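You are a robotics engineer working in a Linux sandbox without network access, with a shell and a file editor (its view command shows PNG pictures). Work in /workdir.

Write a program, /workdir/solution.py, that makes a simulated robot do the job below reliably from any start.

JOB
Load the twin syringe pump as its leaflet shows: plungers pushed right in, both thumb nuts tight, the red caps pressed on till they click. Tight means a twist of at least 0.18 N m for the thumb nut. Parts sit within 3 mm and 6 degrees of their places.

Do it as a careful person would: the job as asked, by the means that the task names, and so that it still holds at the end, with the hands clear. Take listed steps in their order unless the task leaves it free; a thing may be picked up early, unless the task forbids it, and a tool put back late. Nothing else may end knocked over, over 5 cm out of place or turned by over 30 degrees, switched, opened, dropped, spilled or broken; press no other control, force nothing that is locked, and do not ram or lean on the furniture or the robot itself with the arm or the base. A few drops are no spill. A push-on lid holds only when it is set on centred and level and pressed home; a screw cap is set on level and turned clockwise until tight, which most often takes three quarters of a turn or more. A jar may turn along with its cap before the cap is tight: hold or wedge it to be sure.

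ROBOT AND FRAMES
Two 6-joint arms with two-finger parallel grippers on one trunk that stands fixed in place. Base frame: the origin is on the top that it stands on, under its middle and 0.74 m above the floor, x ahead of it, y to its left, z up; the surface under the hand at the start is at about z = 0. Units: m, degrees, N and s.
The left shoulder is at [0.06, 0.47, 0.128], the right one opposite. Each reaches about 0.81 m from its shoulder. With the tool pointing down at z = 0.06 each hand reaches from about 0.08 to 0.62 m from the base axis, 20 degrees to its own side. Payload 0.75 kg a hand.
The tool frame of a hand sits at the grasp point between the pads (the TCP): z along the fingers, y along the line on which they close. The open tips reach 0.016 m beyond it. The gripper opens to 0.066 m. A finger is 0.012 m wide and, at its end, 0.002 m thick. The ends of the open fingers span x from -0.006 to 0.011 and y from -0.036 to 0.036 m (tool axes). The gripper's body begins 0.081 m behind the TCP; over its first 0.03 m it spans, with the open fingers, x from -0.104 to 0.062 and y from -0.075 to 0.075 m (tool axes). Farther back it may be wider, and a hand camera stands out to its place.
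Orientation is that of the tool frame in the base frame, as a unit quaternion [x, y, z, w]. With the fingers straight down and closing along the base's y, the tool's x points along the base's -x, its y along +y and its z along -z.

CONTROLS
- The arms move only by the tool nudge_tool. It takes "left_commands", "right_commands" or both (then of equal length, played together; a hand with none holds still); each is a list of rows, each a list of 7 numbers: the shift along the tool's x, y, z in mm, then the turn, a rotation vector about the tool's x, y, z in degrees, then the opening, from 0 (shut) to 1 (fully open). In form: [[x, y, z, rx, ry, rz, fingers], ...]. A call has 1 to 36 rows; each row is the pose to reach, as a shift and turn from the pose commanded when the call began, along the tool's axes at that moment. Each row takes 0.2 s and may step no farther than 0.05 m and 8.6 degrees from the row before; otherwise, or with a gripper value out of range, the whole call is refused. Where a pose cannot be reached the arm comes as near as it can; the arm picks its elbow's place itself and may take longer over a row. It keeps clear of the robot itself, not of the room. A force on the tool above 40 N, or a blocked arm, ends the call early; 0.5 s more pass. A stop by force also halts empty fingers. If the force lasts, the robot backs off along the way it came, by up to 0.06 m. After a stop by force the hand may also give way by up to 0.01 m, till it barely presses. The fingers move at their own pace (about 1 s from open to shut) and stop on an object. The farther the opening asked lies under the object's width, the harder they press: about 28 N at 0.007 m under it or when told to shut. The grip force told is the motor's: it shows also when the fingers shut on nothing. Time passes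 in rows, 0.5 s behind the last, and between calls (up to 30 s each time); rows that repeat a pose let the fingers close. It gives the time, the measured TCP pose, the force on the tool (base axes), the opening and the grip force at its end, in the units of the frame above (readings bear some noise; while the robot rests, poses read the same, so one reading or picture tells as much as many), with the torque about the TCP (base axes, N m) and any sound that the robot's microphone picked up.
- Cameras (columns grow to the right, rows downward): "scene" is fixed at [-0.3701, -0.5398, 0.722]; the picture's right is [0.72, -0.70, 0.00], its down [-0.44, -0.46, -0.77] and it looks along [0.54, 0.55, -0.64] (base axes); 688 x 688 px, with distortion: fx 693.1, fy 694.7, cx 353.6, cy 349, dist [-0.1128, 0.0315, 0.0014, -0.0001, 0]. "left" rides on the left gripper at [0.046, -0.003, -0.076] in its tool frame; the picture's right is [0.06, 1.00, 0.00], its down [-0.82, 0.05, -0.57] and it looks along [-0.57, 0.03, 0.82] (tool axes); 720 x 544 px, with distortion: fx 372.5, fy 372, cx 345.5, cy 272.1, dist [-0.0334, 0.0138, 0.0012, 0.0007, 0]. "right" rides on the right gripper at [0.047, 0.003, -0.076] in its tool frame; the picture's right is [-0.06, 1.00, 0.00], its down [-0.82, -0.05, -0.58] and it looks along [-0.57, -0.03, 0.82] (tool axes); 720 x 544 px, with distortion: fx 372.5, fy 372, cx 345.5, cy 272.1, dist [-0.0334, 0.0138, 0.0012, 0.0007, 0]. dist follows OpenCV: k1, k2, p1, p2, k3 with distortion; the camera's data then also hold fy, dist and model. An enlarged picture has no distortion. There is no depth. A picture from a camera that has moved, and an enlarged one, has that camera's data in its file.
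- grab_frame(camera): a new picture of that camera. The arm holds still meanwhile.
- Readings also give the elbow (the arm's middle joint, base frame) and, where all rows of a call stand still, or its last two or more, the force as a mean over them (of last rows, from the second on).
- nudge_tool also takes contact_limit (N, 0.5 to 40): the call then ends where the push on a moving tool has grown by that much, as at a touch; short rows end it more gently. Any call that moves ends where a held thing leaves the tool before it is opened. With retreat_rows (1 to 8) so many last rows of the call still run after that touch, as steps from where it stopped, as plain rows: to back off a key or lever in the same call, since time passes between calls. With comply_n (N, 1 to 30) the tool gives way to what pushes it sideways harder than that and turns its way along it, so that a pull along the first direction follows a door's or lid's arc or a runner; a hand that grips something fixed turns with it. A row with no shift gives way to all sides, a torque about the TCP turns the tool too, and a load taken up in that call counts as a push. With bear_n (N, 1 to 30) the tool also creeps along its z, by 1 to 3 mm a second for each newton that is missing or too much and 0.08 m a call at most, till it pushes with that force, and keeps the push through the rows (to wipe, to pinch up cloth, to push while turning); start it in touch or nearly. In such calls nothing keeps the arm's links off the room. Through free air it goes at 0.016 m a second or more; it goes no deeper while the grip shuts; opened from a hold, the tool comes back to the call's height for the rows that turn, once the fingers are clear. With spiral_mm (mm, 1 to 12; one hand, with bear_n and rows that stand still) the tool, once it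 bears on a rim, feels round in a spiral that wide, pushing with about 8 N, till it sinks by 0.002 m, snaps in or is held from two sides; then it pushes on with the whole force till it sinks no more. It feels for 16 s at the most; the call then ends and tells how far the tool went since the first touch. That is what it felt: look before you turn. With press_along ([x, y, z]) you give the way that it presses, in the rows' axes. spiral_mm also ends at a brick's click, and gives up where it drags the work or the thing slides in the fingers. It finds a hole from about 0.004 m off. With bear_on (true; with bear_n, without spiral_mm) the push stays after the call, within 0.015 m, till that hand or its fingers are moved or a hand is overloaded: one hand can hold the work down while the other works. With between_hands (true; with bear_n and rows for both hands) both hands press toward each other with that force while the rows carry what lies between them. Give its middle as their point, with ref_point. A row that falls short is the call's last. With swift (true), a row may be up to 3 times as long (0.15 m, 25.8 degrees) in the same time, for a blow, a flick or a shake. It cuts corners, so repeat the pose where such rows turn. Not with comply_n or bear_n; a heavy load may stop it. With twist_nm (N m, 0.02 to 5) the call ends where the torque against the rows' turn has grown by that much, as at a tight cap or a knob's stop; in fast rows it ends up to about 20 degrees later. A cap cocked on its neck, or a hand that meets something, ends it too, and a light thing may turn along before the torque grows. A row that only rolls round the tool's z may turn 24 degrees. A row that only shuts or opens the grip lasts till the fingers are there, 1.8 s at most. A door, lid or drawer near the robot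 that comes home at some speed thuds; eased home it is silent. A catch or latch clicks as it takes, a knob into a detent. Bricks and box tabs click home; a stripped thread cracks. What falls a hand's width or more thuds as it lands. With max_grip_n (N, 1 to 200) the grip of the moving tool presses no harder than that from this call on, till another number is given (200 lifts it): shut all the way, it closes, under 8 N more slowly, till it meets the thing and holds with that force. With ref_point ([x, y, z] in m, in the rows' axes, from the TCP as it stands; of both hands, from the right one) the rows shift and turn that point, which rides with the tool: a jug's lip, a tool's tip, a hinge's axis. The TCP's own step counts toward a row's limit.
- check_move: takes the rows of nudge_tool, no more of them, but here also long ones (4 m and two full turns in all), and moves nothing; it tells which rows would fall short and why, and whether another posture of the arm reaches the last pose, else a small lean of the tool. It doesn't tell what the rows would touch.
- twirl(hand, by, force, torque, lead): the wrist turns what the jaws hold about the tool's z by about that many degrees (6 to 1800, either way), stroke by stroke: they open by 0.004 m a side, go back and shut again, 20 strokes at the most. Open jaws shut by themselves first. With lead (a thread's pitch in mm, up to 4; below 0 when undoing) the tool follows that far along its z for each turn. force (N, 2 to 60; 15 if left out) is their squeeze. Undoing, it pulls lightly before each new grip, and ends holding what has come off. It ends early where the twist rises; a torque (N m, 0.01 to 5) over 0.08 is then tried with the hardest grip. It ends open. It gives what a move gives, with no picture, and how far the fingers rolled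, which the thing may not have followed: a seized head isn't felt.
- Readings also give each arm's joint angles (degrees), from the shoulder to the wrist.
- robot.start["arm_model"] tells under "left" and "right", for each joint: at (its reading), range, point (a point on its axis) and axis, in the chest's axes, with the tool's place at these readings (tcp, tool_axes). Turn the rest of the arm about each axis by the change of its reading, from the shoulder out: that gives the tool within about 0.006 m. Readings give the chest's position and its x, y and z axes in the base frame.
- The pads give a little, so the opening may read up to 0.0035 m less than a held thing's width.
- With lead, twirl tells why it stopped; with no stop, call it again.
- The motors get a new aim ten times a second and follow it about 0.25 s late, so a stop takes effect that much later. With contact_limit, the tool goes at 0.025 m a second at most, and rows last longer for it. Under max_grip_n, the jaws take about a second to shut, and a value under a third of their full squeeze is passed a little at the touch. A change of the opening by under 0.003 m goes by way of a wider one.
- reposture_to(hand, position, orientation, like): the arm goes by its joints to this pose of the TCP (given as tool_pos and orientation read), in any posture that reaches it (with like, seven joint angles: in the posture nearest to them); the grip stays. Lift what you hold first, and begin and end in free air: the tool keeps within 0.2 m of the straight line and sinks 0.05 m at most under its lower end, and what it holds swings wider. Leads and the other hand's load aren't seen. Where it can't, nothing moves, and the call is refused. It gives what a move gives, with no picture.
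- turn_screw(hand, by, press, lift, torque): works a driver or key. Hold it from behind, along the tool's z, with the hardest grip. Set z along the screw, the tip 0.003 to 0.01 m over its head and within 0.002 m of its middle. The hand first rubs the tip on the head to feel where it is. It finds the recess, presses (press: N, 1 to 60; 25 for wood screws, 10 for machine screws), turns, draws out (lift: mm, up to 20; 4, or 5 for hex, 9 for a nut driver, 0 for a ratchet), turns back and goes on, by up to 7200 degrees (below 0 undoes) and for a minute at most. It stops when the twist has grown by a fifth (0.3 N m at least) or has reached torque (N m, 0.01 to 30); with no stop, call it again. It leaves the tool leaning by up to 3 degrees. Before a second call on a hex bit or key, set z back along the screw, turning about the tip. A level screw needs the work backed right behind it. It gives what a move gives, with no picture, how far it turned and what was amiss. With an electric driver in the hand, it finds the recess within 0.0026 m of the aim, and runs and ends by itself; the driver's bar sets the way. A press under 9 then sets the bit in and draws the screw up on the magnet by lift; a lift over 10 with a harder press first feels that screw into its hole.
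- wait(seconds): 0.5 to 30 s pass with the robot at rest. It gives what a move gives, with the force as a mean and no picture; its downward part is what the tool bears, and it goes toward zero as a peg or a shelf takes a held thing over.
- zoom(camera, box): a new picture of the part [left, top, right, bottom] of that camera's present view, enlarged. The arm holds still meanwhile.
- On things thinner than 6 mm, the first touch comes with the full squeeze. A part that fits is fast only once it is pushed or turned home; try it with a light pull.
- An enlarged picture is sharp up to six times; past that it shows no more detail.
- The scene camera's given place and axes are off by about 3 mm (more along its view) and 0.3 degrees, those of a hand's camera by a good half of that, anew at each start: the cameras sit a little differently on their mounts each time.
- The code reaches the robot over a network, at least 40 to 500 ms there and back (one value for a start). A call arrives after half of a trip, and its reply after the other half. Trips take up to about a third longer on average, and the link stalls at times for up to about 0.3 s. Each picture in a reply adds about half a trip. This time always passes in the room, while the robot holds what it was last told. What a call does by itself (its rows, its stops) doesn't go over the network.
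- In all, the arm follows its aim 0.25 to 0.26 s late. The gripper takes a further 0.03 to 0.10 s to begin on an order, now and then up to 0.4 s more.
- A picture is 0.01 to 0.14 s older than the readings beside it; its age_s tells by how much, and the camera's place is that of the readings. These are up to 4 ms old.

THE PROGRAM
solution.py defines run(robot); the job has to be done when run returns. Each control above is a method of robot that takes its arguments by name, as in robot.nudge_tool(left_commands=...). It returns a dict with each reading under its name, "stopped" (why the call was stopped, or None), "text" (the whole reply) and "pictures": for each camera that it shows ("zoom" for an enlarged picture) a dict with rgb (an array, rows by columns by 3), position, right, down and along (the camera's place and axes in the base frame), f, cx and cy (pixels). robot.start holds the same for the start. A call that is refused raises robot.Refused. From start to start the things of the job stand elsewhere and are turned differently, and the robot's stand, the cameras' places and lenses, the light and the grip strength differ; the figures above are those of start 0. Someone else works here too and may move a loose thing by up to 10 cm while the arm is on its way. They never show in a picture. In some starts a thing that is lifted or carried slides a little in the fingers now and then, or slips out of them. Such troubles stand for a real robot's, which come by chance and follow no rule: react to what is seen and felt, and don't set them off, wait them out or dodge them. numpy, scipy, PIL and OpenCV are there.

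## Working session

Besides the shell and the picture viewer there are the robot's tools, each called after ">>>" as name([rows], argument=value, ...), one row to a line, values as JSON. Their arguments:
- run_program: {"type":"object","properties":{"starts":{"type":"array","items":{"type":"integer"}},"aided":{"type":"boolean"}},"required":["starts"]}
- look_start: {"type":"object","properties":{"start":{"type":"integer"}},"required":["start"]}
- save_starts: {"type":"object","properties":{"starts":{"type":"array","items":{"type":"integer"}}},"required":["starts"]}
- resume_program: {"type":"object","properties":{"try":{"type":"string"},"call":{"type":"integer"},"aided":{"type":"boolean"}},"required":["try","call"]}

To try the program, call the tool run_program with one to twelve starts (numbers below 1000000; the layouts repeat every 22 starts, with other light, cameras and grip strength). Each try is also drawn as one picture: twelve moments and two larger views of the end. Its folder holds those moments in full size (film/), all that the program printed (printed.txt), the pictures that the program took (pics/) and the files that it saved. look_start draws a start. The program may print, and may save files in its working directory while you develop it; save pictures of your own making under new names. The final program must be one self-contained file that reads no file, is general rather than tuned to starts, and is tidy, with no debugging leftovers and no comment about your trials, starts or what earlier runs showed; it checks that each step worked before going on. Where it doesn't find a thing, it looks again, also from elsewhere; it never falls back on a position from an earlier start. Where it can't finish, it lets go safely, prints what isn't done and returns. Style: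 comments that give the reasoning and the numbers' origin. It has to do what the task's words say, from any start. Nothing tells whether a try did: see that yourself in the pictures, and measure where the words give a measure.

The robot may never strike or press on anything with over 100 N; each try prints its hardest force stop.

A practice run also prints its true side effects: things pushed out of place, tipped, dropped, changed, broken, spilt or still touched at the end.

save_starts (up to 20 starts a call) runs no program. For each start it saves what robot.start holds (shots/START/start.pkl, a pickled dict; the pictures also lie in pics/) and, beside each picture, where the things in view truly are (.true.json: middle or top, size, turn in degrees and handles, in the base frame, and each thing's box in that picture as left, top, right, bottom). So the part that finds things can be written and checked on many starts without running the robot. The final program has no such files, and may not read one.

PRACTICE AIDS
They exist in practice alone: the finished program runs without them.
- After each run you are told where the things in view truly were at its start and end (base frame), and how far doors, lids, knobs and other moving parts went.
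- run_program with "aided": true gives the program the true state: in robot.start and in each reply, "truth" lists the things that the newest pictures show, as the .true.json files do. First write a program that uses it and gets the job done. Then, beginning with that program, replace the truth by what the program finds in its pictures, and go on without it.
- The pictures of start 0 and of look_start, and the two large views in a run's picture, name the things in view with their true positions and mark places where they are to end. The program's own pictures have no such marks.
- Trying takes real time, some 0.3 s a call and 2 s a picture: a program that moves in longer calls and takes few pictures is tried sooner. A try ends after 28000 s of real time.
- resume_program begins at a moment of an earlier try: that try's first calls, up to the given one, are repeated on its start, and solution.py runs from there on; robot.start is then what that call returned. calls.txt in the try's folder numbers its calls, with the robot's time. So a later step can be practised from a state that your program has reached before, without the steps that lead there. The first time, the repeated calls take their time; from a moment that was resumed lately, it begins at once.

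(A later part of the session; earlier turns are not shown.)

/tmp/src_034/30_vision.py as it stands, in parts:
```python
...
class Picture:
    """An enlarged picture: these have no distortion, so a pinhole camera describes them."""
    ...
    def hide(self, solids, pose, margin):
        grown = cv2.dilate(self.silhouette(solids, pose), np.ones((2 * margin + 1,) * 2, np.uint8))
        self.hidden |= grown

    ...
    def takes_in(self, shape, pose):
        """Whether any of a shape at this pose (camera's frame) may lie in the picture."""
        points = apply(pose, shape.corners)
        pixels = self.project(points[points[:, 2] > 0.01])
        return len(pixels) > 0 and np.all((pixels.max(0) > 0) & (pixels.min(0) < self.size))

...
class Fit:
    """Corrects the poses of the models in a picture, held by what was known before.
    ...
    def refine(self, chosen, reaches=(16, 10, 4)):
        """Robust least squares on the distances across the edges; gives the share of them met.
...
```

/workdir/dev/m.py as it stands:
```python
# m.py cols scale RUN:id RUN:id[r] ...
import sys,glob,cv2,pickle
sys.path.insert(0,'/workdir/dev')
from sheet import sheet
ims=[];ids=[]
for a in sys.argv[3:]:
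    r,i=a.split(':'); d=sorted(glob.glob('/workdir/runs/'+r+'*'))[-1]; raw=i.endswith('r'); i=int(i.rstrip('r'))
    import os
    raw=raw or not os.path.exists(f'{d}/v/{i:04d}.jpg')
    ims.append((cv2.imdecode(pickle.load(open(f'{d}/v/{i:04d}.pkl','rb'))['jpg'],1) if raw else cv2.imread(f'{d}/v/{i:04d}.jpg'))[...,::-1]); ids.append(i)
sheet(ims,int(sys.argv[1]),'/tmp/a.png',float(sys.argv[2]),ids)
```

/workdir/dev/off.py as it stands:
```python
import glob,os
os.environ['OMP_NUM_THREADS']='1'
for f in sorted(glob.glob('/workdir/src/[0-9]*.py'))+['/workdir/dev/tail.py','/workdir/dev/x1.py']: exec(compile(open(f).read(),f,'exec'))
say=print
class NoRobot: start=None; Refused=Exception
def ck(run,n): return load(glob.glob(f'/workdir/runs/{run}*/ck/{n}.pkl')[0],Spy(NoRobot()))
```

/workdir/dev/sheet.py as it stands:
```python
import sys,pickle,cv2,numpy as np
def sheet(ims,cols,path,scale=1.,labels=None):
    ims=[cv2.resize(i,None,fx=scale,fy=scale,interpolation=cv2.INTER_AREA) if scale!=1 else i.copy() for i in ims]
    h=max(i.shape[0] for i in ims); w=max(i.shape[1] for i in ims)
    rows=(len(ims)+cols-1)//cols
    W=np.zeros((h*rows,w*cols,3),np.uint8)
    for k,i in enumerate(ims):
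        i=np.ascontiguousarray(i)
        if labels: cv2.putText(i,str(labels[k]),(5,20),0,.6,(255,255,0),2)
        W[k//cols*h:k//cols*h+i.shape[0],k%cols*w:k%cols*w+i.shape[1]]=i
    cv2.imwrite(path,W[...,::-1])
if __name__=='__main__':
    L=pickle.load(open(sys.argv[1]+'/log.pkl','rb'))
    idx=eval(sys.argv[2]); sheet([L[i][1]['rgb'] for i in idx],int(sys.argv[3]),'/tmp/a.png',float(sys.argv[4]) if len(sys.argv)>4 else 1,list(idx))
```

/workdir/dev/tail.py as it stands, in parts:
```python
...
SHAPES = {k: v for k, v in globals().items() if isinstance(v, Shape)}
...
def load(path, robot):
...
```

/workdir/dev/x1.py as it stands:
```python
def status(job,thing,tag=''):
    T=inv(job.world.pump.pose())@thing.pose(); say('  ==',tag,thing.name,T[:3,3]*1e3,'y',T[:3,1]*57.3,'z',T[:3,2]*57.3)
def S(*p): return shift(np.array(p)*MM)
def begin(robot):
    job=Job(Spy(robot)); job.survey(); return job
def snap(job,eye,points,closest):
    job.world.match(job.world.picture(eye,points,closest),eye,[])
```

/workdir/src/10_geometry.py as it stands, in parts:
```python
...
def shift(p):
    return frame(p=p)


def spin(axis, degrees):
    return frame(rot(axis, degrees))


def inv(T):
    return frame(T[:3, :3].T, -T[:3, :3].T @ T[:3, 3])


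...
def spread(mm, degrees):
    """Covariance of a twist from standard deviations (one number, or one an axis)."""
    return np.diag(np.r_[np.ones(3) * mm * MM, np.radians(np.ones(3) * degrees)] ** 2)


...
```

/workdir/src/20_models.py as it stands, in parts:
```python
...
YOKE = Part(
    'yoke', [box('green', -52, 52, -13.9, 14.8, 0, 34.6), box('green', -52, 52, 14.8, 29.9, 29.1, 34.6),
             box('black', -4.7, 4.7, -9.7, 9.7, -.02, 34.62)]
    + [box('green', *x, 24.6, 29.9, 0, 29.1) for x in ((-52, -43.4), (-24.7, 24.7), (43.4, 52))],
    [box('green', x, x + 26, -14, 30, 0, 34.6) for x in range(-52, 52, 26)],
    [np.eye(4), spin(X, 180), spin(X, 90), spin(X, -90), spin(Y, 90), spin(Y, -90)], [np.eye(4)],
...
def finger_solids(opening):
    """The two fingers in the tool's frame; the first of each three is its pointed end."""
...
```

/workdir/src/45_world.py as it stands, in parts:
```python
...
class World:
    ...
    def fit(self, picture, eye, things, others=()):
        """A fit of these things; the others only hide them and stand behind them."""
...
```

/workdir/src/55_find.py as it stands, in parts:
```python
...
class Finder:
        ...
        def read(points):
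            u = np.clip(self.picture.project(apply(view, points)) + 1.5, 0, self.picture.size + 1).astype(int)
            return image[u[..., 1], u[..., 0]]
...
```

View /tmp/a.png

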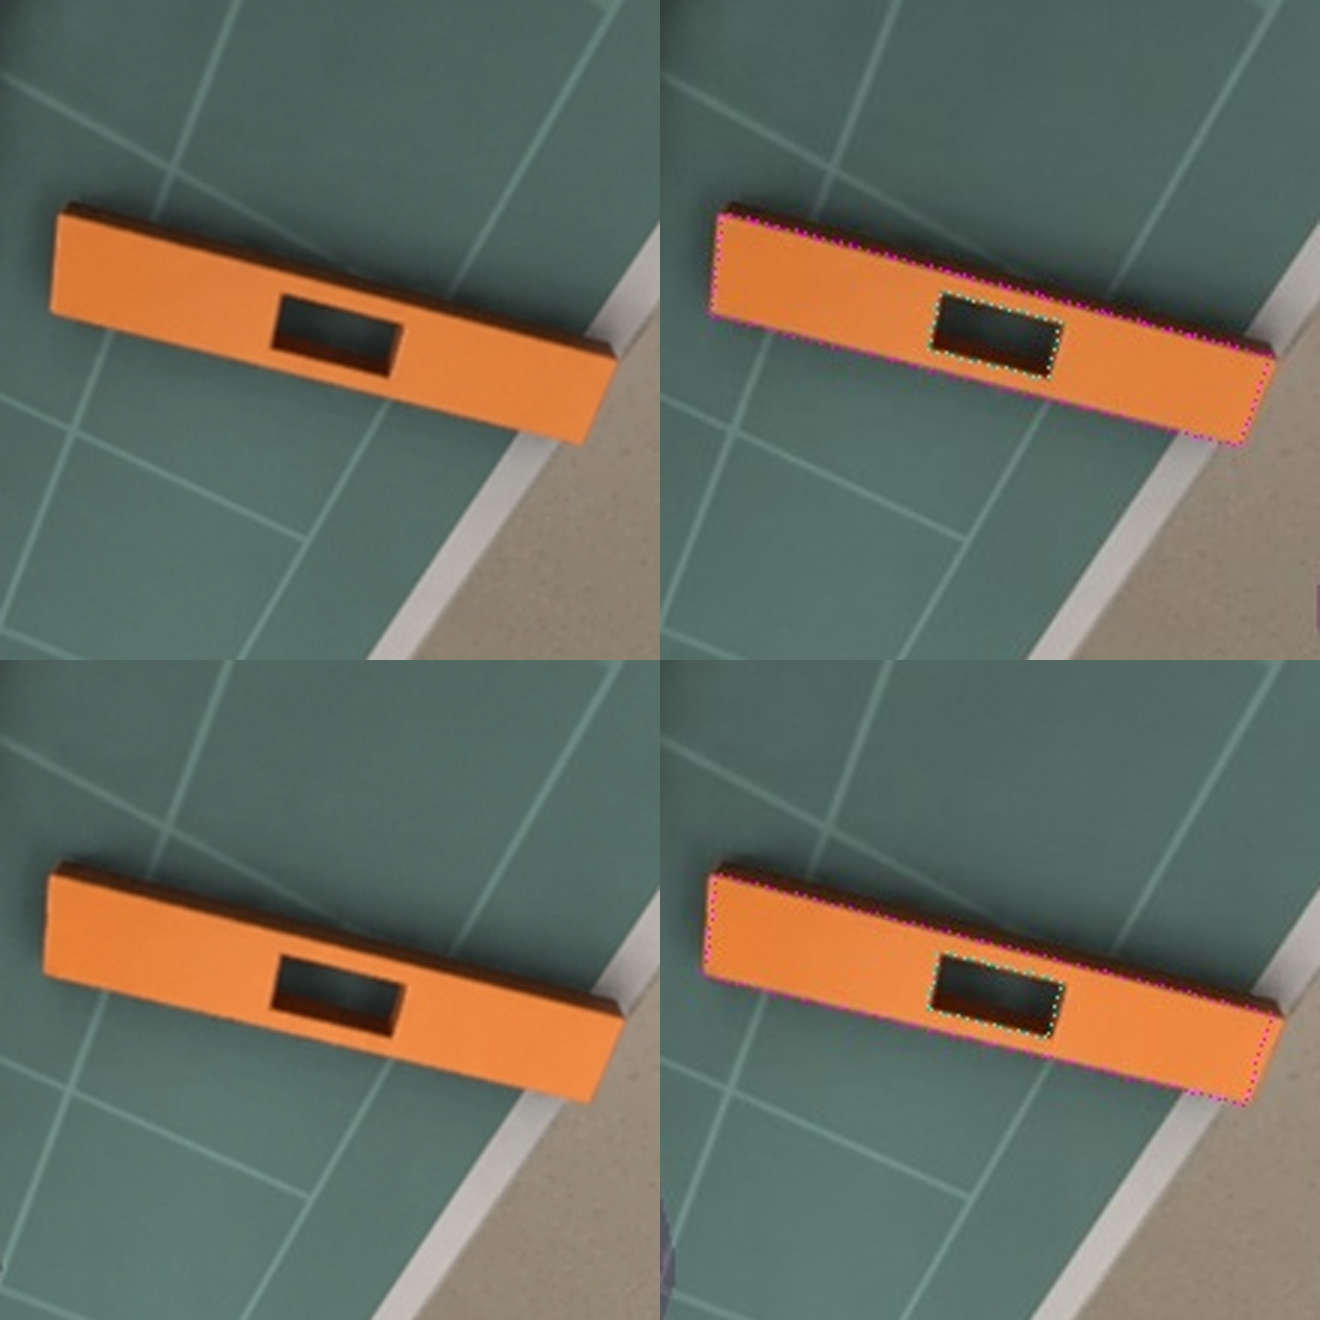

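```bash
cd /workdir && sed -n '/^\[465\] CHECK/,/^\[600\]/p' runs/035_start1/log.txt | cut -c1-190 | head -120
```

```text
[465] CHECKPOINT seat 6 yoke
[465] plan yoke cost 3.7 right grip 16 gape 0.017 lay [0] [302.  -0.   0.]
[469] look right board 0.71/138 yoke 0.95/161 cam [-0.4  1.   0.8 -0.4 -0.3 -0. ] 0.1s
[471] look right board 0.67/94 yoke 0.94/199 cam [-0.3  0.2  0.7 -0.  -0.3 -0.1] 0.1s
[473] look right board 0.00/0 yoke 0.92/216 | yoke 0.92/216 cam [-0.6  0.6  0.2 -0.  -0.1  0. ] 0.2s
[476] look right board 0.72/147 yoke 0.87/175 cam [ 0.4  0.1 -0.1 -0.1  0.2  0. ] 0.1s
[476] held [ 1.5  7.9 30.1] 0.0437 33.0
[478] look right pump 0.97/40 yoke 0.87/174 cam [ 0.3  0.  -0.2  0.   0.1 -0. ] 0.1s
[481]    push left 9.4 borne -3.9 [-2.6 -3.   0. ] [-0.5  0.6 -0. ] F [-0.8 -3.2  2.7]
[482]    push left 9.1 borne -0.5 [-2. -2.  0.] [-0.2  0.3 -0. ] F [1.2 1.  8. ]
[483]    push left 9.1 borne 3.0 [-1.1 -0.7  0. ] [ 0.1  0.  -0. ] F [ 3.9  6.3 12.9]
[484]    push left 9.1 borne 5.2 [-1.1 -0.6  0. ] [ 0.1 -0.1 -0. ] F [ 3.2  3.6 15.3]
[485]    push left 9.1 borne 6.4 [-1.  -0.4  0. ] [ 0.1 -0.1 -0. ] F [ 2.1  3.1 15.4]
[489] look right pump 0.97/41 yoke 0.95/171 cam [ 0.2  0.2  0.5  0.   0.  -0. ] 0.1s
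[489] plan yoke cost 0.4 left grip 5 gape 0.017 lay [0] False
[494] look left pump 0.91/22 board 0.61/94 yoke 0.92/162 cam [ 0.1 -0.2  0.6  0.   0.   0.1] 0.9s
[498] look left pump 0.82/11 board 0.53/54 yoke 0.91/195 cam [ 0.   0.3 -0.7 -0.   0.1  0.1] 0.4s
[506] look left pump 0.00/0 board 0.52/46 yoke 0.90/196 | board 0.52/44 yoke 0.90/196 cam [ 0.3  0.1 -0.5  0.   0.1 -0. ] 1.0s
[516] look left pump 0.92/23 board 0.52/33 yoke 0.88/167 cam [-0.   0.3 -0.7  0.1  0.2 -0.3] 0.7s
[516] held [-0.1 -7.7 31.4] 0.0432 32.8
[517] STOPPED nudge_tool stopped in row 13 (left hand): the held thing left the tool; the commanded pose is now the measured one
[517] TROUBLE the left arm was stopped on its way: stopped in row 13 (left hand): the held thing left the tool; the commanded pose is now the measured one
[517] CHECKPOINT seat 6 yoke
[520] look scene pump 0.73/170 board 0.90/306 cam [ 0.1 -0.5 -0.3 -0.  -0.   0. ] 0.1s
[523] look left board 0.00/0 cam [0. 0. 0. 0. 0. 0.] 0.1s
[523]    guess yoke colour 0.88 support 0.51/134 [323.7  10.7  17.3] 80
[523]    guess yoke colour 0.85 support 0.15/87 [302.9  23.8  52. ] 146
[523]    guess yoke colour 0.83 support 0.21/84 [298.7  13.6  52. ] -35
[523]    guess yoke colour 0.83 support 0.15/72 [304.6  24.1  52. ] 166
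[523]    guess yoke colour 0.82 support 0.74/74 [323.   15.1  22. ] 74
[523]    guess yoke colour 0.82 support 0.60/78 [323.5  14.4  22. ] 73
[526] look left pump 0.00/0 board 0.69/163 | board 0.70/162 cam [-1.3 -1.4 -0.1  0.4  0.2  0.4] 0.9s
[526] look left yoke 0.73/97 cam [-0.3  0.8 -1.5 -0.   0.2  0.2] 0.2s
[526] plan yoke cost 8.9 right grip 276 gape 0.006 lay [1] [ 168.  -137.3   61.7]
[531] look right pump 0.97/34 yoke 0.91/105 cam [ 0.   1.3  0.8 -0.5 -0.3 -0.1] 0.1s
[535] look right pump 0.97/17 yoke 0.86/136 cam [-0.2 -0.1 -0.2 -0.  -0.1  0. ] 0.1s
[541] look right pump 0.00/0 yoke 0.75/187 | yoke 0.75/187 cam [-0.1  0.1  0.1 -0.  -0.   0. ] 0.7s
[550] look right pump 0.98/32 yoke 0.72/180 cam [ 0.3  0.  -0.1  0.   0.   0. ] 0.1s
[550] held [-16.3 -17.4  20. ] 0.0342 32.6
[552] look right pump 0.99/7 board 0.91/174 yoke 0.84/184 | board 0.91/174 yoke 0.84/184 cam [ 0.7  0.  -1.   0.5  0.1  0. ] 0.2s
[555]    push left 15.0 borne -0.5 [ 0.6 -0.7  0. ] [-0.3  0.   0.1] F [ 0.5 -0.3  2. ]
[556]    push left 12.8 borne 0.1 [ 0.2 -1.4  0. ] [-0.2  0.2  0.4] F [0.1 1.1 1.6]
[557]    push left 8.6 borne 0.8 [ 0.1 -0.9  0. ] [-0.1  0.4  0.4] F [-1.3 -2.5  1.4]
[558]    push left 8.3 borne 4.0 [ 0.3 -0.8  0. ] [-0.2  0.5  0.2] F [-0.6 -0.4  8. ]
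[559]    push left 8.3 borne 7.6 [ 0.4 -0.7  0. ] [-0.3  0.6 -0. ] F [ 2.2 -1.1 14.8]
[563] look right pump 0.98/5 board 0.88/268 yoke 0.82/158 | board 0.87/273 yoke 0.82/158 cam [ 0.1 -0.1 -0.1  0.   0.  -0. ] 0.2s
[563] plan yoke cost 10.5 right grip 86 gape 0.006 lay [0] [ 216.9 -117.9   25. ]
[567] look right pump 0.96/39 board 0.84/449 yoke 0.71/151 cam [ 0.1 -0.5  0.1  0.1  0.1 -0.1] 0.2s
[572] look right pump 0.00/0 board 0.85/436 yoke 0.68/180 | board 0.85/436 yoke 0.68/180 cam [-0.2 -0.3 -0.1 -0.1  0.   0. ] 0.3s
[574] look right board 0.83/392 yoke 0.68/214 cam [ 0.1 -0.1  0.2  0.1  0.1  0. ] 0.1s
[577] look right pump 0.96/27 board 0.87/306 yoke 0.66/209 cam [ 0.5  0.1 -0.2 -0.  -0.1 -0. ] 0.2s
[577] held [ 7.4 -7.9 39.9] 0.0435 32.8
[579] look right pump 0.70/59 board 0.89/212 yoke 0.51/187 cam [-1.   1.1  1.1 -0.2 -0.4 -0.1] 1.0s
[582]    push left 15.6 borne -0.4 [0.8 0.2 0. ] [ 0.3 -0.   0.2] F [0.5 1.5 4. ]
[583]    push left 12.6 borne -0.4 [1.2 0.1 0. ] [ 0.3 -0.   0.2] F [ 1.6 -0.5  4.2]
[584]    push left 10.6 borne 0.8 [1.3 1.2 0. ] [ 0.3 -0.5  0.1] F [1.  0.4 5.8]
[585]    push left 10.2 borne 3.6 [1.5 2.6 0. ] [ 0.2 -1.2 -0.1] F [-1.7 -0.3  7.8]
[586]    push left 10.4 borne 6.7 [1.8 3.6 0. ] [ 0.3 -1.7 -0.1] F [-4.9 -5.8 17.7]
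[590] look right pump 0.81/123 board 0.89/59 yoke 0.79/123 cam [ 0.2  0.2 -0.2 -0.   0.1 -0.1] 0.2s
[590] plan yoke cost 1.1 right grip 6 gape 0.017 lay [0] False
[594] look right pump 0.90/188 board 0.86/145 yoke 0.83/157 cam [-0.1 -0.3  0.3 -0.1  0.1  0. ] 0.2s
[596] look right pump 0.95/87 board 0.86/116 yoke 0.80/190 cam [ 0.1 -0.2  0.1  0.  -0.1 -0.1] 0.1s
[598] look right pump 0.93/32 board 0.89/77 yoke 0.77/208 cam [ 0.2  0.1 -0.2  0.  -0.1  0.1] 0.2s
[601] look right pump 0.90/92 board 0.86/78 yoke 0.73/174 cam [-0.1  0.3 -0.   0.   0.1 -0. ] 0.2s
[601] held [ 4.6 -7.6 31.7] 0.0432 33.1
[603] look right pump 0.88/98 board 0.70/216 yoke 0.75/137 cam [ 0.3 -1.1  0.4 -0.  -0.1 -0.4] 0.2s
[603] align [ 4.7 -2.2 -2.8] [ 0.5 -0.1 -0.1]
[606] look right pump 0.76/123 board 0.68/211 yoke 0.82/123 cam [ 0.1 -0.2  0.2 -0.  -0.1 -0. ] 0.7s
[606] align [ 0.7 -0.1 -0.5] [-0.  -0.1  0.3]
[610] look right pump 0.79/102 board 0.66/202 yoke 0.81/122 cam [-0.1 -0.3 -0.2 -0.   0.  -0.1] 1.3s
[610] align [ 1.6 -0.7 -0.2] [-0.3  0.3  0.1]
[613] look right pump 0.78/103 board 0.65/196 yoke 0.79/122 cam [ 0.  -0.3 -0.1 -0.   0.   0. ] 1.1s
[613] align [-0.1 -1.4  0.2] [-0.5 -0.1 -0.1]
[615] look right pump 0.78/102 board 0.66/202 yoke 0.82/122 cam [ 0.  -0.1  0.1 -0.1 -0.  -0. ] 1.1s
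[615] align [ 0.1 -0.2 -0.4] [-0.1  0.1  0. ]
[616]    push left 50.8 borne 0.5 [ 0.7 -1.2 -0. ] [ 0.1  0.  -0.1] F [ 2.1 17.1  0.2]
[617]    push left 49.5 borne 1.7 [ 1.2 -0.9 -0. ] [-0.   0.  -0.2] F [ 3.1 21.2  2.4]
[618]    push left 45.4 borne 0.7 [ 1.1 -1.7 -0. ] [-0.   0.  -0.2] F [ 3.7 22.1  2.1]
[619]    push left 41.7 borne 1.3 [ 1.  -1.5 -0. ] [-0.   0.  -0.4] F [ 3.2 21.1  1.3]
[620]    push left 34.8 borne 1.1 [ 1.1 -1.4 -0. ] [-0.   0.  -0.3] F [ 2.6 21.3  1.7]
[621]    push left 28.2 borne 2.2 [ 1.4 -1.1 -0. ] [-0.1 -0.1 -0.3] F [ 2.8 19.4  0.4]
[622]    push left 25.9 borne 4.8 [ 1.5 -0.8 -0. ] [-0.7 -0.1 -0.1] F [ 2.5 17.2  3.9]
[623]    push left 25.8 borne 8.2 [ 1.6 -0.3  0. ] [-1.  -0.2  0. ] F [0.6 6.2 3.9]
[624]    push left 25.9 borne 9.8 [1.6 0.3 0. ] [-1.4 -0.3  0.1] F [ 2.5 13.5  7.6]
[625]    push left 25.7 borne 10.1 [1.6 0.6 0. ] [-1.6 -0.3  0.2] F [ 2.  14.4  7. ]
[627] look right pump 0.80/113 board 0.53/139 yoke 0.76/128 cam [-0.5 -0.1 -1.6 -0.   0.3  0.2] 1.3s
[627]   == pushed left 25.7 short 26.2 aside 0.8
[628]    push left 34.3 borne 2.8 [ 0.6 -4.5 -0. ] [-0.5  0.1  0.4] F [ -4.  -17.8  -4.4]
[629]    push left 33.9 borne 5.1 [ 0.9 -3.2 -0. ] [-0.8  0.1  0.2] F [-2.8 -7.8 -0.2]
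[630]    push left 32.8 borne 6.7 [ 0.6 -1.3 -0. ] [-1.   0.1  0.2] F [-0.8 -1.3  1. ]
[631]    push left 30.0 borne 7.1 [ 0.6 -0.6 -0. ] [-1.1 -0.1  0.1] F [0.3 8.4 7.7]
[632]    push left 29.8 borne 8.9 [ 0.7 -0.2 -0. ] [-1.5 -0.2  0.2] F [ 1.3 11.1 11.7]
[633]    push left 29.8 borne 10.0 [0.7 0.1 0. ] [-1.6 -0.2  0.1] F [-0.6  2.4  8.6]
[635] look right pump 0.83/115 board 0.57/156 yoke 0.76/127 cam [-0.4  0.  -0.3 -0.1  0.1 -0. ] 1.4s
[635]   == pushed left 29.8 short 26.3 aside 0.3
[637] look right pump 0.88/84 board 0.69/201 yoke 0.75/139 cam [ 0.3 -0.8  1.3 -0.  -0.2 -0.1] 0.3s
[637] align [-1.1  2.3 -2.5] [-1.8 -0.2 -0.1]
[640] look right pump 0.80/104 board 0.67/204 yoke 0.83/121 cam [ 0.   0.1  0.3  0.  -0.1 -0. ] 0.3s
[640] align [-1.3 -0.7  0.3] [0.7 0.2 0.4]
[644] look right pump 0.81/128 board 0.66/197 yoke 0.76/118 cam [-0.  -0.  -0.1 -0.   0.  -0.1] 1.2s
[644] align [ 2.  -1.   0.9] [-0.6  1.  -0.5]
[647] look right pump 0.80/112 board 0.67/209 yoke 0.81/117 cam [ 0.1  0.   0.1 -0.  -0.  -0. ] 0.2s
[647] align [-0.1 -0.6  0. ] [ 0.1 -0.4  0.2]
[648]    push left 50.1 borne 1.4 [0.7 0.3 0. ] [-0.3 -0.1  0. ] F [ 2.4 17.4  0.9]
[649]    push left 45.7 borne 0.8 [ 0.7 -0.4 -0. ] [ 0.1 -0.1 -0. ] F [ 3.8 21.   1.8]
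[650]    push left 41.8 borne 0.2 [ 0.3 -0.1  0. ] [-0.1 -0.1 -0.1] F [ 3.9 20.3  1.9]
[651]    push left 35.4 borne -0.5 [ 0.  -0.7 -0. ] [ 0.1 -0.1 -0. ] F [ 4.1 21.9  1. ]
[652]    push left 29.7 borne 1.8 [ 0.  -0.3 -0. ] [-0.1 -0.1 -0.1] F [ 3.7 18.5  1.6]
[653]    push left 26.0 borne 3.9 [-0.1 -0.4 -0. ] [-0.5 -0.2  0.1] F [ 3.3 17.6  5.3]
[654]    push left 25.8 borne 7.3 [-0.2 -0.1 -0. ] [-1.  -0.2  0.1] F [1.1 7.2 4. ]
[655]    push left 25.8 borne 9.6 [-0.1  0.5  0. ] [-1.2 -0.3  0.1] F [ 2.8 12.4  8.2]
[656]    push left 25.8 borne 10.2 [-0.3  1.7  0. ] [-1.5 -0.3  0.3] F [ 2.7 12.6  9.3]
[658] look right pump 0.78/134 board 0.56/160 yoke 0.76/121 cam [ 0.  -0.2  0.2 -0.   0.  -0. ] 1.1s
[658]   == pushed left 25.8 short 24.7 aside 2.5
[659]    push left 30.1 borne 1.5 [-0.4 -2.7 -0. ] [-0.4  0.1  0.4] F [-2.4 -9.5 -3.1]
[660]    push left 30.2 borne 4.4 [-0.3 -2.8 -0. ] [-0.3 -0.1  0.3] F [-1.3 -9.2 -1.5]
[661]    push left 28.9 borne 5.5 [ 0. -1. -0.] [-0.8 -0.1  0.3] F [-0.1  1.8  3.5]
[662]    push left 28.5 borne 7.6 [1.  0.1 0. ] [-1.1 -0.3  0.3] F [1.3 9.1 7. ]
[663]    push left 28.4 borne 9.7 [1.3 0.5 0. ] [-1.2 -0.4  0.3] F [ 0.8 11.1 10. ]
[664]    push left 28.2 borne 10.3 [1.5 0.7 0. ] [-1.5 -0.5  0.3] F [ 0.9  9.8 10. ]
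```

```bash
cd /workdir && python dev/m.py 3 0.62 035_start1:516 035_start1:520 035_start1:523 035_start1:526 035_start1:531 035_start1:541 035_start1:563 035_start1:567 035_start1:590 035_start1:594 035_start1:615 035_start1:627
```

```text
(no output)
```

View /tmp/a.png

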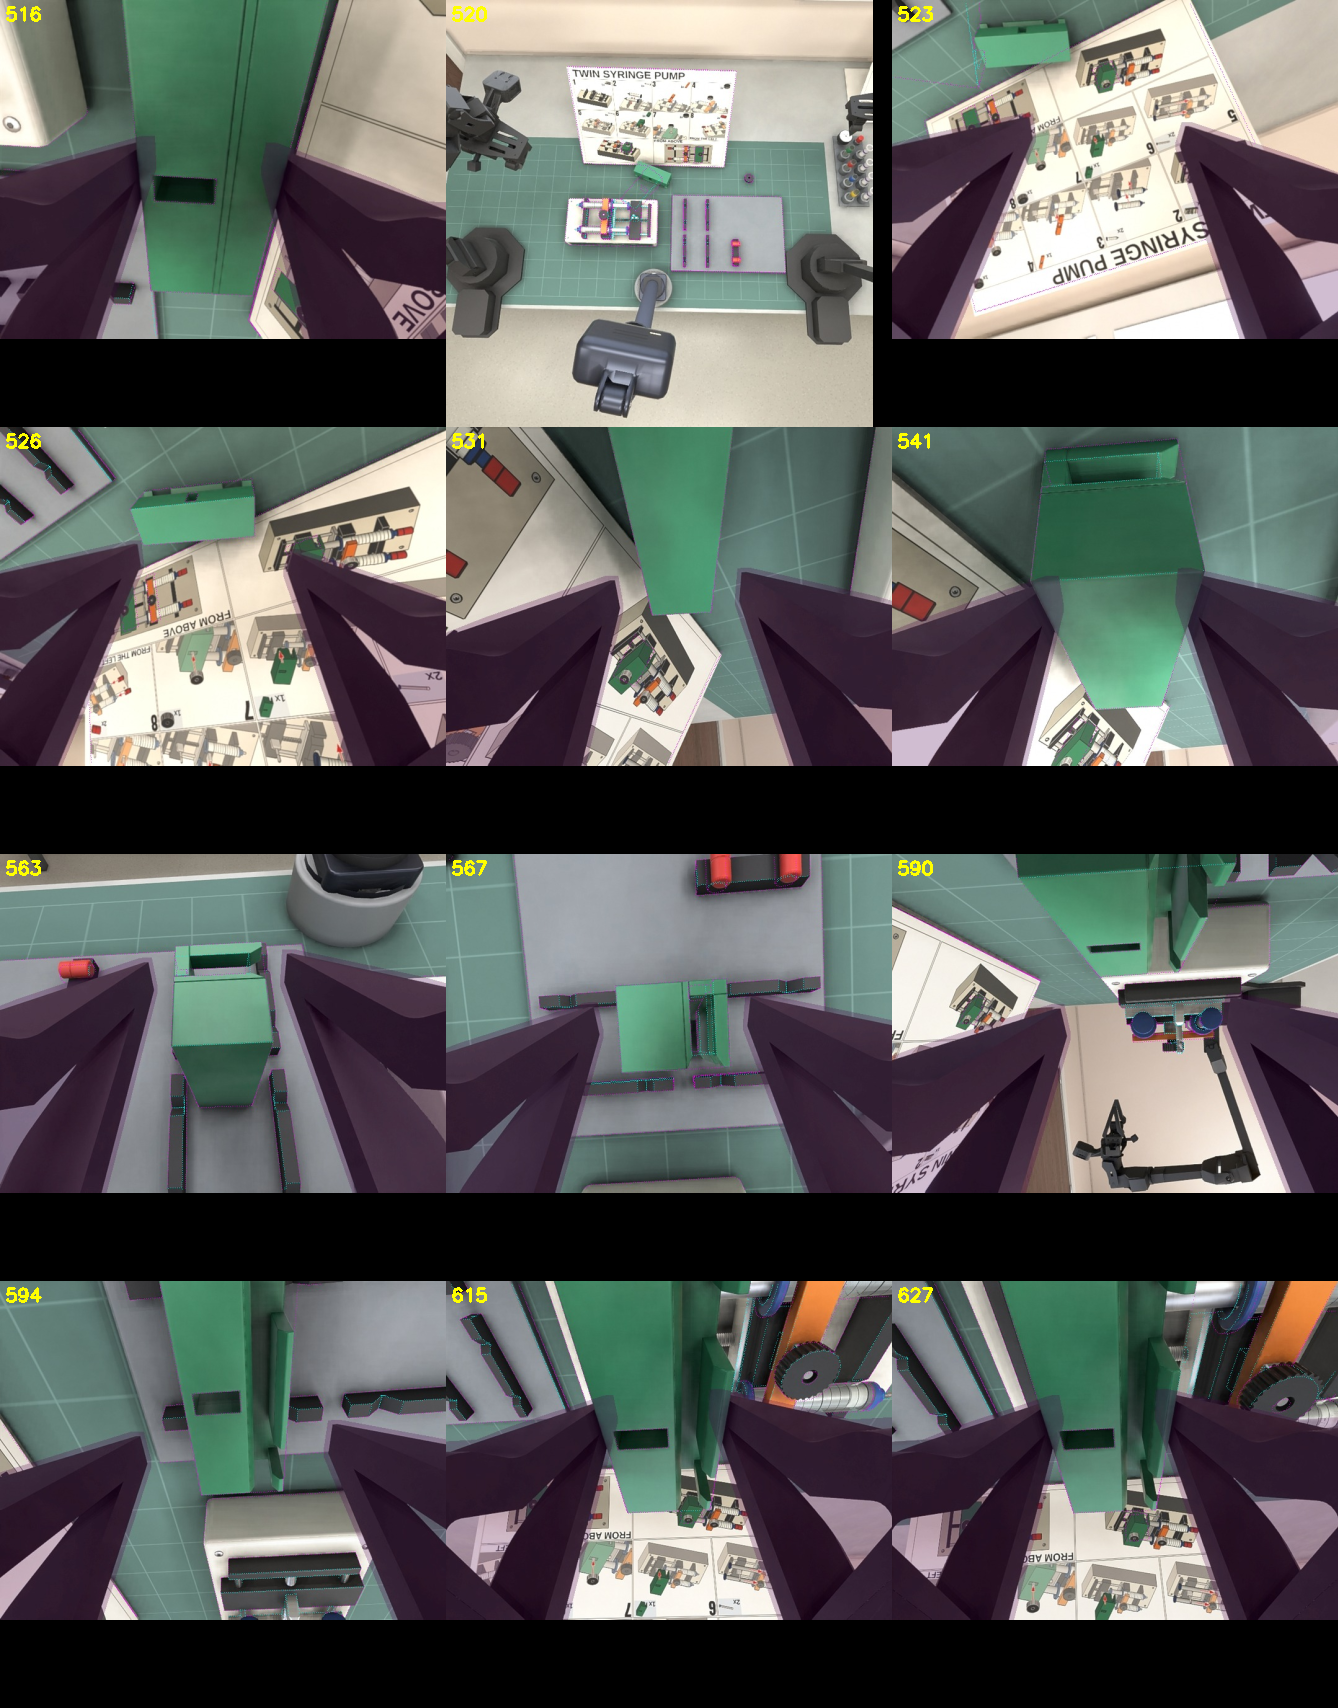

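```bash
cd /workdir && python dev/m.py 2 1.0 035_start1:567r 035_start1:541r 035_start1:594r 035_start1:590r
```

```text
(no output)
```

View /tmp/a.png

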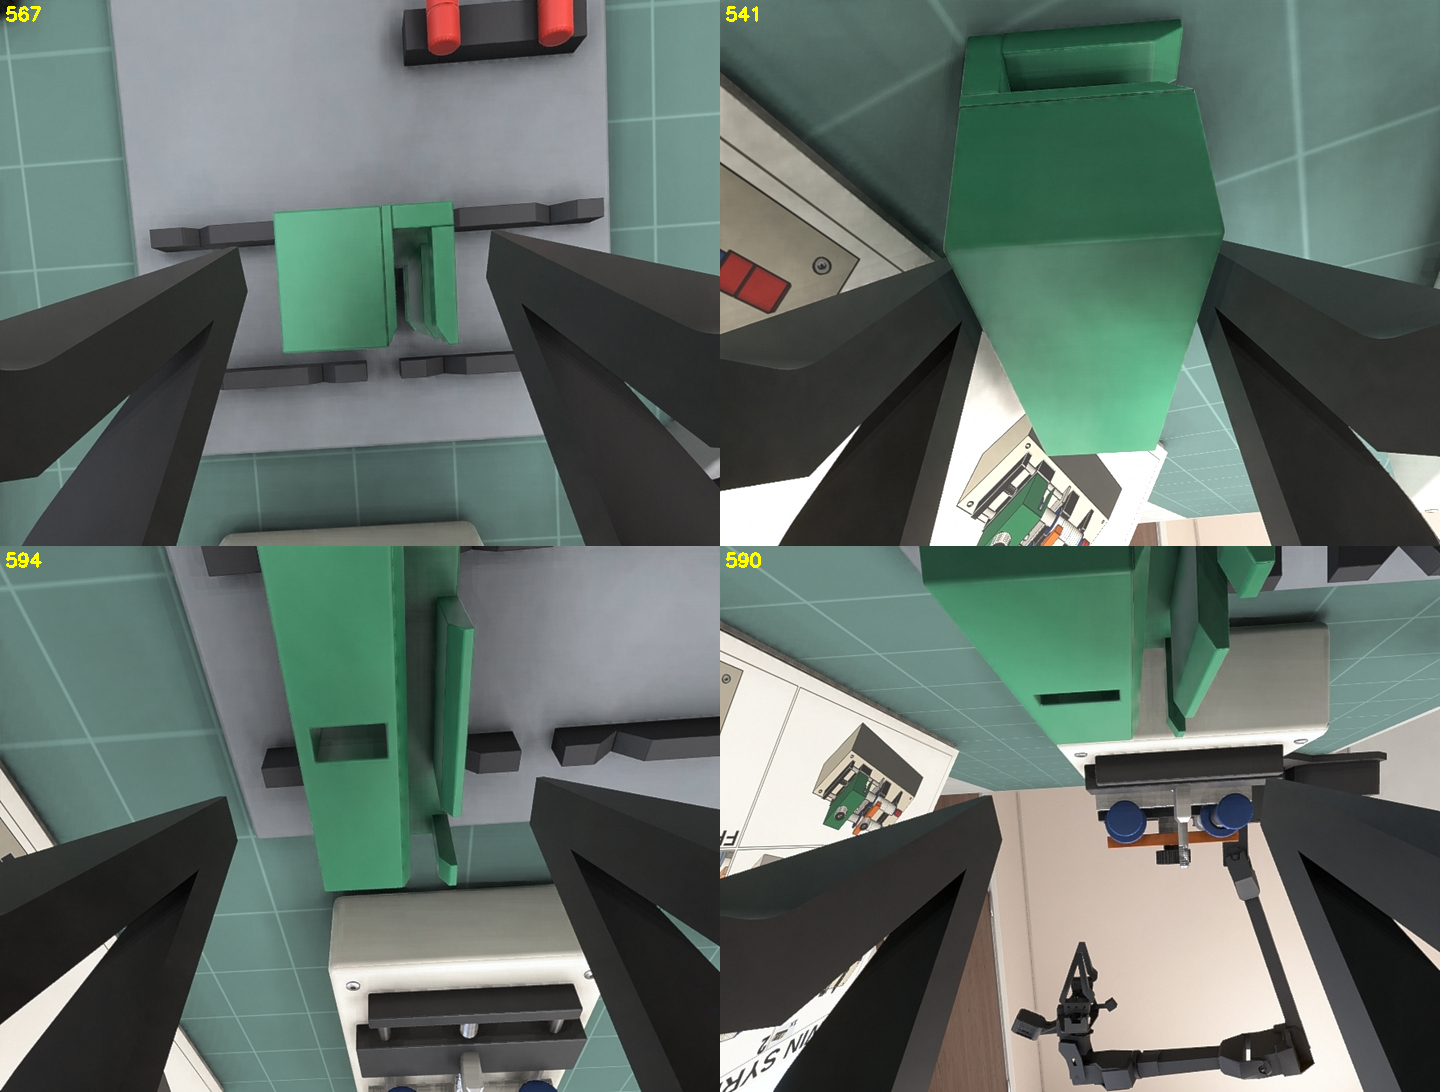

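```bash
cd /workdir && cat > dev/flips.py <<'E'
exec(open('/workdir/dev/off.py').read())
SH={s.name:s for s in SHAPES.values()}
def pictures(runs,name,every=1):
    for fn in [f for r in runs for f in sorted(glob.glob(f'/workdir/runs/{r}*/v/*.pkl'))][::every]:
        d=pickle.load(open(fn,'rb'))
        for k,(n,T,_,seen,par) in enumerate(d['things']):
            if n!=name or not seen or d['eye']=='scene': continue
            p=Picture(dict(d['shot'],rgb=cv2.imdecode(d['jpg'],1)[...,::-1]))
            p.hide(finger_solids(d['opening']),inv(d['mount']),int(p.f/70))
            others=[(SH[t[0]].solids,t[1]) for j,t in enumerate(d['things']) if j!=k and p.takes_in(SH[t[0]],t[1])]
            yield fn.split('/')[-3]+':'+fn[-8:-4],p,T,others,par,d
def flips(shape): return [np.eye(4)]+[shift(shape.middle)@spin(a,180)@shift(-shape.middle) for a in (Y,X,Z)]
E
cat > /tmp/t2.py <<'E'
exec(open('/workdir/dev/flips.py').read())
for tag,p,T,others,par,d in pictures(['035_start1','035_start5','035_start7','034_start4','033_start2'],'yoke'):
    if tag.startswith('035_start1') and int(tag[-4:])>640: continue
    if tag.startswith('035_start1') and int(tag[-4:])>=523: T=T@flips(YOKE)[1]
    out=[]
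    for F in flips(YOKE):
        th=[(YOKE.solids,T@F)]+others; mv=np.zeros((len(th),6,6)); mv[0]=np.sqrt(spread(1.5,1.5)); fit=Fit(p,th,mv); m=fit.refine([0],(10,4))
        out.append((fit.support[0]*fit.count[0],fit.count[0]))
    o=np.array(out); sc=o[:,0]-0.7*(o[:,1]-o[:,0])
    print(tag,par,'%.0f'%(T[2,3]*1e3),' '.join('%3.0f/%3.0f'%x for x in out),'margin',np.round(sc[0]-sc[1:]))
E
python /tmp/t2.py
```

```text
035_start1:0024 None 201 173/186 178/216 108/177 119/147 margin [ 12. 103.  64.]
035_start1:0469 None 153 154/163 133/209 102/202 127/160 margin [ 68. 115.  44.]
035_start1:0471 None 126 185/199 163/264 121/247 154/198 margin [ 83. 142.  51.]
035_start1:0473 None 109 196/216 172/287 130/274 163/215 margin [ 91. 152.  56.]
035_start1:0476 right 108 150/175 125/246  89/230 119/173 margin [ 91. 141.  50.]
035_start1:0478 right 108 150/174 127/244  86/229 121/171 margin [ 88. 146.  47.]
035_start1:0489 None 144 161/171 143/228 110/225 137/173 margin [ 70. 124.  43.]
035_start1:0494 None 153 149/162 133/211 103/212 126/164 margin [ 62. 113.  40.]
035_start1:0498 None 129 177/195 157/257 118/252 149/195 margin [ 78. 140.  48.]
035_start1:0506 None 109 175/196 160/268 112/264 145/195 margin [ 76. 155.  51.]
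035_start1:0516 left 113 145/167 127/237  89/233 117/166 margin [ 81. 142.  47.]
035_start1:0526 None 194  82/112  70/ 97  56/111  62/121 margin [11. 44. 40.]
035_start1:0531 None 130  94/104  95/105  81/155  79/155 margin [-1. 58. 62.]
035_start1:0535 None 119 116/136 117/137 103/207 100/206 margin [-2. 72. 77.]
035_start1:0541 None 110 146/188 139/188 121/227 118/223 margin [12. 70. 72.]
035_start1:0550 right 110 136/180 130/180 109/204 111/208 margin [11. 63. 62.]
035_start1:0552 right 110 165/186 154/185 133/215 132/212 margin [17. 74. 74.]
035_start1:0563 None 151 136/156 130/158  94/155  95/155 margin [12. 71. 69.]
035_start1:0567 None 170 116/144 110/152  77/152  79/144 margin [15. 72. 63.]
035_start1:0572 None 138 133/172 123/183  81/148  83/139 margin [25. 72. 62.]
035_start1:0574 None 116 149/199 147/216 107/180 108/166 margin [16. 58. 47.]
035_start1:0577 right 116 144/186 140/210  96/178  98/162 margin [24. 77. 62.]
035_start1:0579 right 117 103/170  96/188  71/169  66/162 margin [26. 55. 58.]
035_start1:0590 None 110 129/187  99/124  78/125  66/188 margin [  8.  43. 108.]
035_start1:0594 None 122 164/201 132/158 107/157  81/201 margin [ 25.  66. 141.]
035_start1:0596 None 99 194/245 154/192 126/191  93/248 margin [ 32.  78. 175.]
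035_start1:0598 None 84 215/282 160/206 132/207  98/286 margin [ 39.  87. 201.]
035_start1:0601 right 84 191/245 125/172  98/174  68/255 margin [ 61. 109. 216.]
035_start1:0603 right 84 136/180 104/139  79/140  53/199 margin [ 27.  69. 155.]
035_start1:0606 right 84 137/179 102/124  79/126  54/188 margin [ 21.  60. 147.]
035_start1:0610 right 84 142/184  99/123  78/127  49/189 margin [ 31.  70. 163.]
035_start1:0613 right 84 140/180  97/122  71/124  49/186 margin [ 32.  76. 158.]
035_start1:0615 right 84 141/183 101/124  76/122  51/185 margin [ 26.  68. 154.]
035_start1:0627 right 84 135/191  94/126  70/129  46/192 margin [ 24.  66. 151.]
035_start1:0635 right 84 136/191  96/127  70/130  45/192 margin [ 22.  68. 155.]
035_start1:0637 right 84 135/179 104/137  80/140  57/202 margin [ 22.  66. 148.]
035_start1:0640 right 84 139/180 100/122  78/124  52/185 margin [ 26.  66. 153.]
035_start5:0021 None 210  91/106 110/149  66/131  77/105 margin [-2. 59. 23.]
035_start5:0509 None 151 129/150 107/189  87/201 103/149 margin [ 66. 108.  44.]
035_start5:0511 None 129 150/180 127/245 100/242 122/180 margin [ 84. 128.  47.]
035_start5:0517 None 116 159/221 131/286 113/288 131/217 margin [ 92. 125.  44.]
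035_start5:0521 right 114 127/173 101/247  92/252 104/170 margin [ 96. 115.  37.]
035_start5:0523 right 114 160/170 144/248 107/251 130/167 margin [ 82. 147.  48.]
035_start5:0535 None 143 158/163 142/215 105/211 133/162 margin [ 64. 124.  42.]
035_start5:0540 None 157 155/159 135/204 104/204 129/158 margin [ 64. 117.  43.]
035_start5:0542 None 131 182/191 165/253 124/249 155/190 margin [ 73. 139.  46.]
035_start5:0546 None 113 189/200 174/271 127/269 160/202 margin [ 76. 154.  50.]
035_start5:0550 left 114 160/167 144/234 100/231 132/165 margin [ 75. 147.  47.]
035_start5:0552 left 114 108/131  98/184  62/187  84/133 margin [ 53. 117.  41.]
035_start5:0554 left 114 103/127  87/182  54/180  78/126 margin [ 66. 119.  41.]
035_start5:0556 left 114 104/127  86/184  58/181  81/126 margin [ 70. 117.  39.]
035_start5:0569 left 114 104/128 102/199  69/188  85/131 margin [ 55. 102.  35.]
035_start5:0572 pump 150 110/118 102/164  76/159  94/122 margin [47. 86. 30.]
035_start7:0020 None 205  90/105  93/132  65/129  77/104 margin [15. 60. 23.]
035_start7:0459 None 166 168/181 145/229 121/233 145/182 margin [ 72. 117.  40.]
035_start7:0461 None 133 182/195 160/266 127/264 153/197 margin [ 87. 142.  52.]
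035_start7:0469 None 114 193/210 165/277 129/280 160/210 margin [ 94. 156.  56.]
035_start7:0474 right 112 142/168 118/236  89/233 116/169 margin [ 88. 135.  45.]
035_start7:0477 right 112 117/137 103/202  68/191  93/134 margin [ 69. 122.  39.]
035_start7:0479 right 112 113/135  96/197  63/190  89/134 margin [ 72. 122.  39.]
035_start7:0485 right 112 112/134  99/202  63/188  90/134 margin [ 70. 122.  37.]
035_start7:0488 right 112 112/135  97/198  61/189  89/135 margin [ 69. 123.  38.]
035_start7:0505 right 112 119/139 116/218  76/200 100/141 margin [ 61. 117.  35.]
035_start7:0508 pump 157 130/142 122/193  96/186 112/143 margin [49. 89. 32.]
034_start4:0592 None 167 168/180 147/230 123/229 148/181 margin [ 72. 112.  36.]
034_start4:0594 None 138 176/191 154/268 127/260 152/193 margin [ 92. 131.  42.]
034_start4:0598 None 117 183/204 156/274 126/264 160/203 margin [ 94. 138.  39.]
034_start4:0601 right 118 148/165 122/236  93/223 124/159 margin [ 94. 134.  37.]
034_start4:0603 right 117 123/139 104/199  74/188  98/134 margin [ 74. 118.  40.]
034_start4:0605 right 118 114/129 100/195  65/179  91/126 margin [ 68. 118.  36.]
034_start4:0608 right 118 113/129  99/193  64/178  88/125 margin [ 68. 118.  38.]
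034_start4:0626 right 118 117/134 109/201  73/184  97/133 margin [ 60. 109.  33.]
034_start4:0629 pump 164 123/134 112/184  91/176 109/137 margin [55. 83. 26.]
033_start2:0022 None 208 109/131  95/146  70/149  81/119 margin [35. 79. 40.]
033_start2:0641 None 152 141/151 121/194  95/198 118/152 margin [ 65. 112.  40.]
033_start2:0643 None 133 160/176 140/240 113/242 136/179 margin [ 79. 127.  43.]
033_start2:0648 None 117 180/203 159/280 128/286 153/215 margin [ 89. 146.  55.]
033_start2:0651 right 117 152/174 134/251 101/255 127/184 margin [ 83. 144.  49.]
033_start2:0653 right 117 120/133 104/187  78/192  98/139 margin [ 64. 112.  41.]
033_start2:0656 right 119 108/119  98/182  72/180  88/122 margin [ 61. 105.  37.]
033_start2:0659 right 119 110/123  98/183  72/186  90/128 margin [ 62. 108.  37.]
033_start2:0667 right 119 113/125  98/182  76/188  92/128 margin [ 65. 107.  38.]
033_start2:0673 right 120 110/124  98/183  73/187  90/125 margin [ 63. 108.  36.]
033_start2:0676 right 120 104/116  95/181  64/177  87/128 margin [ 60. 111.  37.]
033_start2:0680 right 119 103/114  95/179  66/177  85/120 margin [ 58. 107.  35.]
033_start2:0683 right 120 108/122  97/182  73/189  85/124 margin [ 60. 107.  39.]
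033_start2:0685 right 120 109/126  95/183  72/187  87/129 margin [ 63. 105.  38.]
033_start2:0688 right 120 110/124  98/183  72/188  90/127 margin [ 63. 109.  36.]
033_start2:0691 right 119 104/116  95/178  67/177  83/118 margin [ 58. 105.  37.]
033_start2:0693 right 119 107/118  96/178  72/180  86/120 margin [ 60. 103.  37.]
033_start2:0695 right 120 111/125  96/183  72/187  89/128 margin [ 65. 109.  39.]
033_start2:0698 right 120 110/124  98/183  74/187  91/128 margin [ 63. 106.  36.]
033_start2:0710 right 119 110/124  97/181  72/185  89/127 margin [ 62. 108.  37.]
033_start2:0713 right 119 109/124  94/179  72/185  88/126 margin [ 64. 106.  37.]
033_start2:0715 right 120 104/117  96/179  69/181  84/119 margin [ 57. 105.  35.]
033_start2:0717 right 119 107/119  94/177  68/181  87/123 margin [ 62. 110.  37.]
033_start2:0725 right 120 111/125  98/184  73/187  89/126 margin [ 64. 109.  38.]
033_start2:0729 right 120 110/124  97/182  72/185  90/128 margin [ 64. 107.  37.]
033_start2:0734 right 120 111/125  97/184  74/188  91/127 margin [ 65. 106.  36.]
033_start2:0742 right 120 110/124  97/183  73/186  90/126 margin [ 64. 107.  36.]
033_start2:0769 right 119 103/115  97/190  70/183  86/123 margin [ 62. 102.  33.]
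033_start2:0774 right 119 103/117  98/193  70/183  85/122 margin [ 61. 102.  34.]
033_start2:0777 right 120 121/129 103/185  81/190 100/131 margin [ 71. 111.  38.]
033_start2:0796 None 202 104/117  93/146  84/149  90/120 margin [40. 56. 27.]
033_start2:0799 None 153 144/150 126/189  97/189 120/151 margin [ 57. 107.  42.]
033_start2:0804 None 131 171/178 150/236 118/241 144/178 margin [ 75. 134.  46.]
033_start2:0808 None 116 191/206 171/280 137/287 162/214 margin [ 86. 149.  56.]
033_start2:0811 right 117 163/175 145/252 109/255 138/189 margin [ 86. 148.  54.]
033_start2:0814 right 117 114/129 102/190  75/194  95/139 margin [ 64. 111.  41.]
033_start2:0815 right 117 115/129 105/191  78/195  96/139 margin [ 61. 109.  41.]
033_start2:0818 right 117 116/129 104/191  72/189  95/138 margin [ 63. 116.  42.]
033_start2:0843 right 117 112/129  98/185  75/197  98/146 margin [ 62. 110.  35.]
033_start2:0849 right 117 110/128  92/179  77/198  95/145 margin [ 67. 106.  37.]
033_start2:0851 right 117 115/129 103/190  78/194  94/136 margin [ 63. 108.  41.]
033_start2:0853 right 117 114/128 105/192  74/193  97/140 margin [ 61. 113.  38.]
033_start2:0861 right 117 115/129 104/191  74/193  96/140 margin [ 63. 114.  41.]
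033_start2:0883 right 117 117/136 100/193  77/201  98/146 margin [ 70. 114.  39.]
033_start2:0896 right 117 110/129  92/177  77/197  96/145 margin [ 66. 105.  36.]
033_start2:0900 right 117 111/130  93/184  76/197  96/144 margin [ 68. 105.  35.]
033_start2:0902 right 117 114/129 103/189  77/194  95/139 margin [ 62. 109.  39.]
033_start2:0904 right 117 115/129 104/191  76/193  97/140 margin [ 62. 111.  38.]
033_start2:0909 right 117 119/134 105/194  77/195  97/141 margin [ 66. 114.  43.]
033_start2:0913 right 117 121/137 106/193  79/198 101/146 margin [ 64. 115.  42.]
033_start2:0941 right 117 110/128 100/189  74/197  96/145 margin [ 61. 109.  36.]
033_start2:0949 right 117 110/128  94/181  75/195  95/144 margin [ 65. 107.  37.]
033_start2:0951 right 117 119/130 107/188  77/195  98/138 margin [ 61. 116.  41.]
033_start2:0953 right 117 114/129 102/192  75/194  92/138 margin [ 64. 112.  43.]
033_start2:0961 right 117 122/137 107/198  78/198 101/146 margin [ 67. 116.  41.]
033_start2:0968 right 117 115/129 106/193  73/191  97/138 margin [ 60. 115.  37.]
033_start2:1001 right 117 111/128  92/177  74/195  96/144 margin [ 66. 110.  37.]
033_start2:1008 right 117 110/130  93/184  74/195  95/145 margin [ 68. 107.  36.]
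033_start2:1011 right 117 130/138 111/198  85/201 111/151 margin [ 74. 120.  41.]
033_start2:1029 None 204 107/120 106/150  82/149  91/119 margin [22. 63. 27.]
033_start2:1032 None 156 144/149 126/191  97/194 119/149 margin [ 60. 111.  42.]
033_start2:1035 None 132 171/178 150/238 120/241 144/178 margin [ 78. 131.  46.]
033_start2:1043 None 115 186/200 165/273 132/284 159/209 margin [ 85. 150.  51.]
033_start2:1047 right 116 156/167 138/243 101/247 131/172 margin [ 85. 149.  46.]
033_start2:1049 right 117 122/132 107/190  80/193 101/137 margin [ 66. 113.  39.]
033_start2:1051 right 117 110/124 101/189  71/186  89/126 margin [ 59. 108.  37.]
033_start2:1059 right 117 110/121 104/188  69/181  92/128 margin [ 57. 111.  35.]
033_start2:1066 right 117 111/123 103/189  69/181  91/128 margin [ 59. 113.  37.]
033_start2:1096 right 117 107/126 101/198  69/186  92/134 margin [ 61. 107.  31.]
033_start2:1107 right 117 107/123 102/198  72/189  92/136 margin [ 59. 105.  33.]
033_start2:1113 right 117 109/126 105/198  73/189  92/135 margin [ 58. 106.  36.]
033_start2:1116 pump 145 104/114  91/158  69/155  88/119 margin [54. 89. 30.]
```

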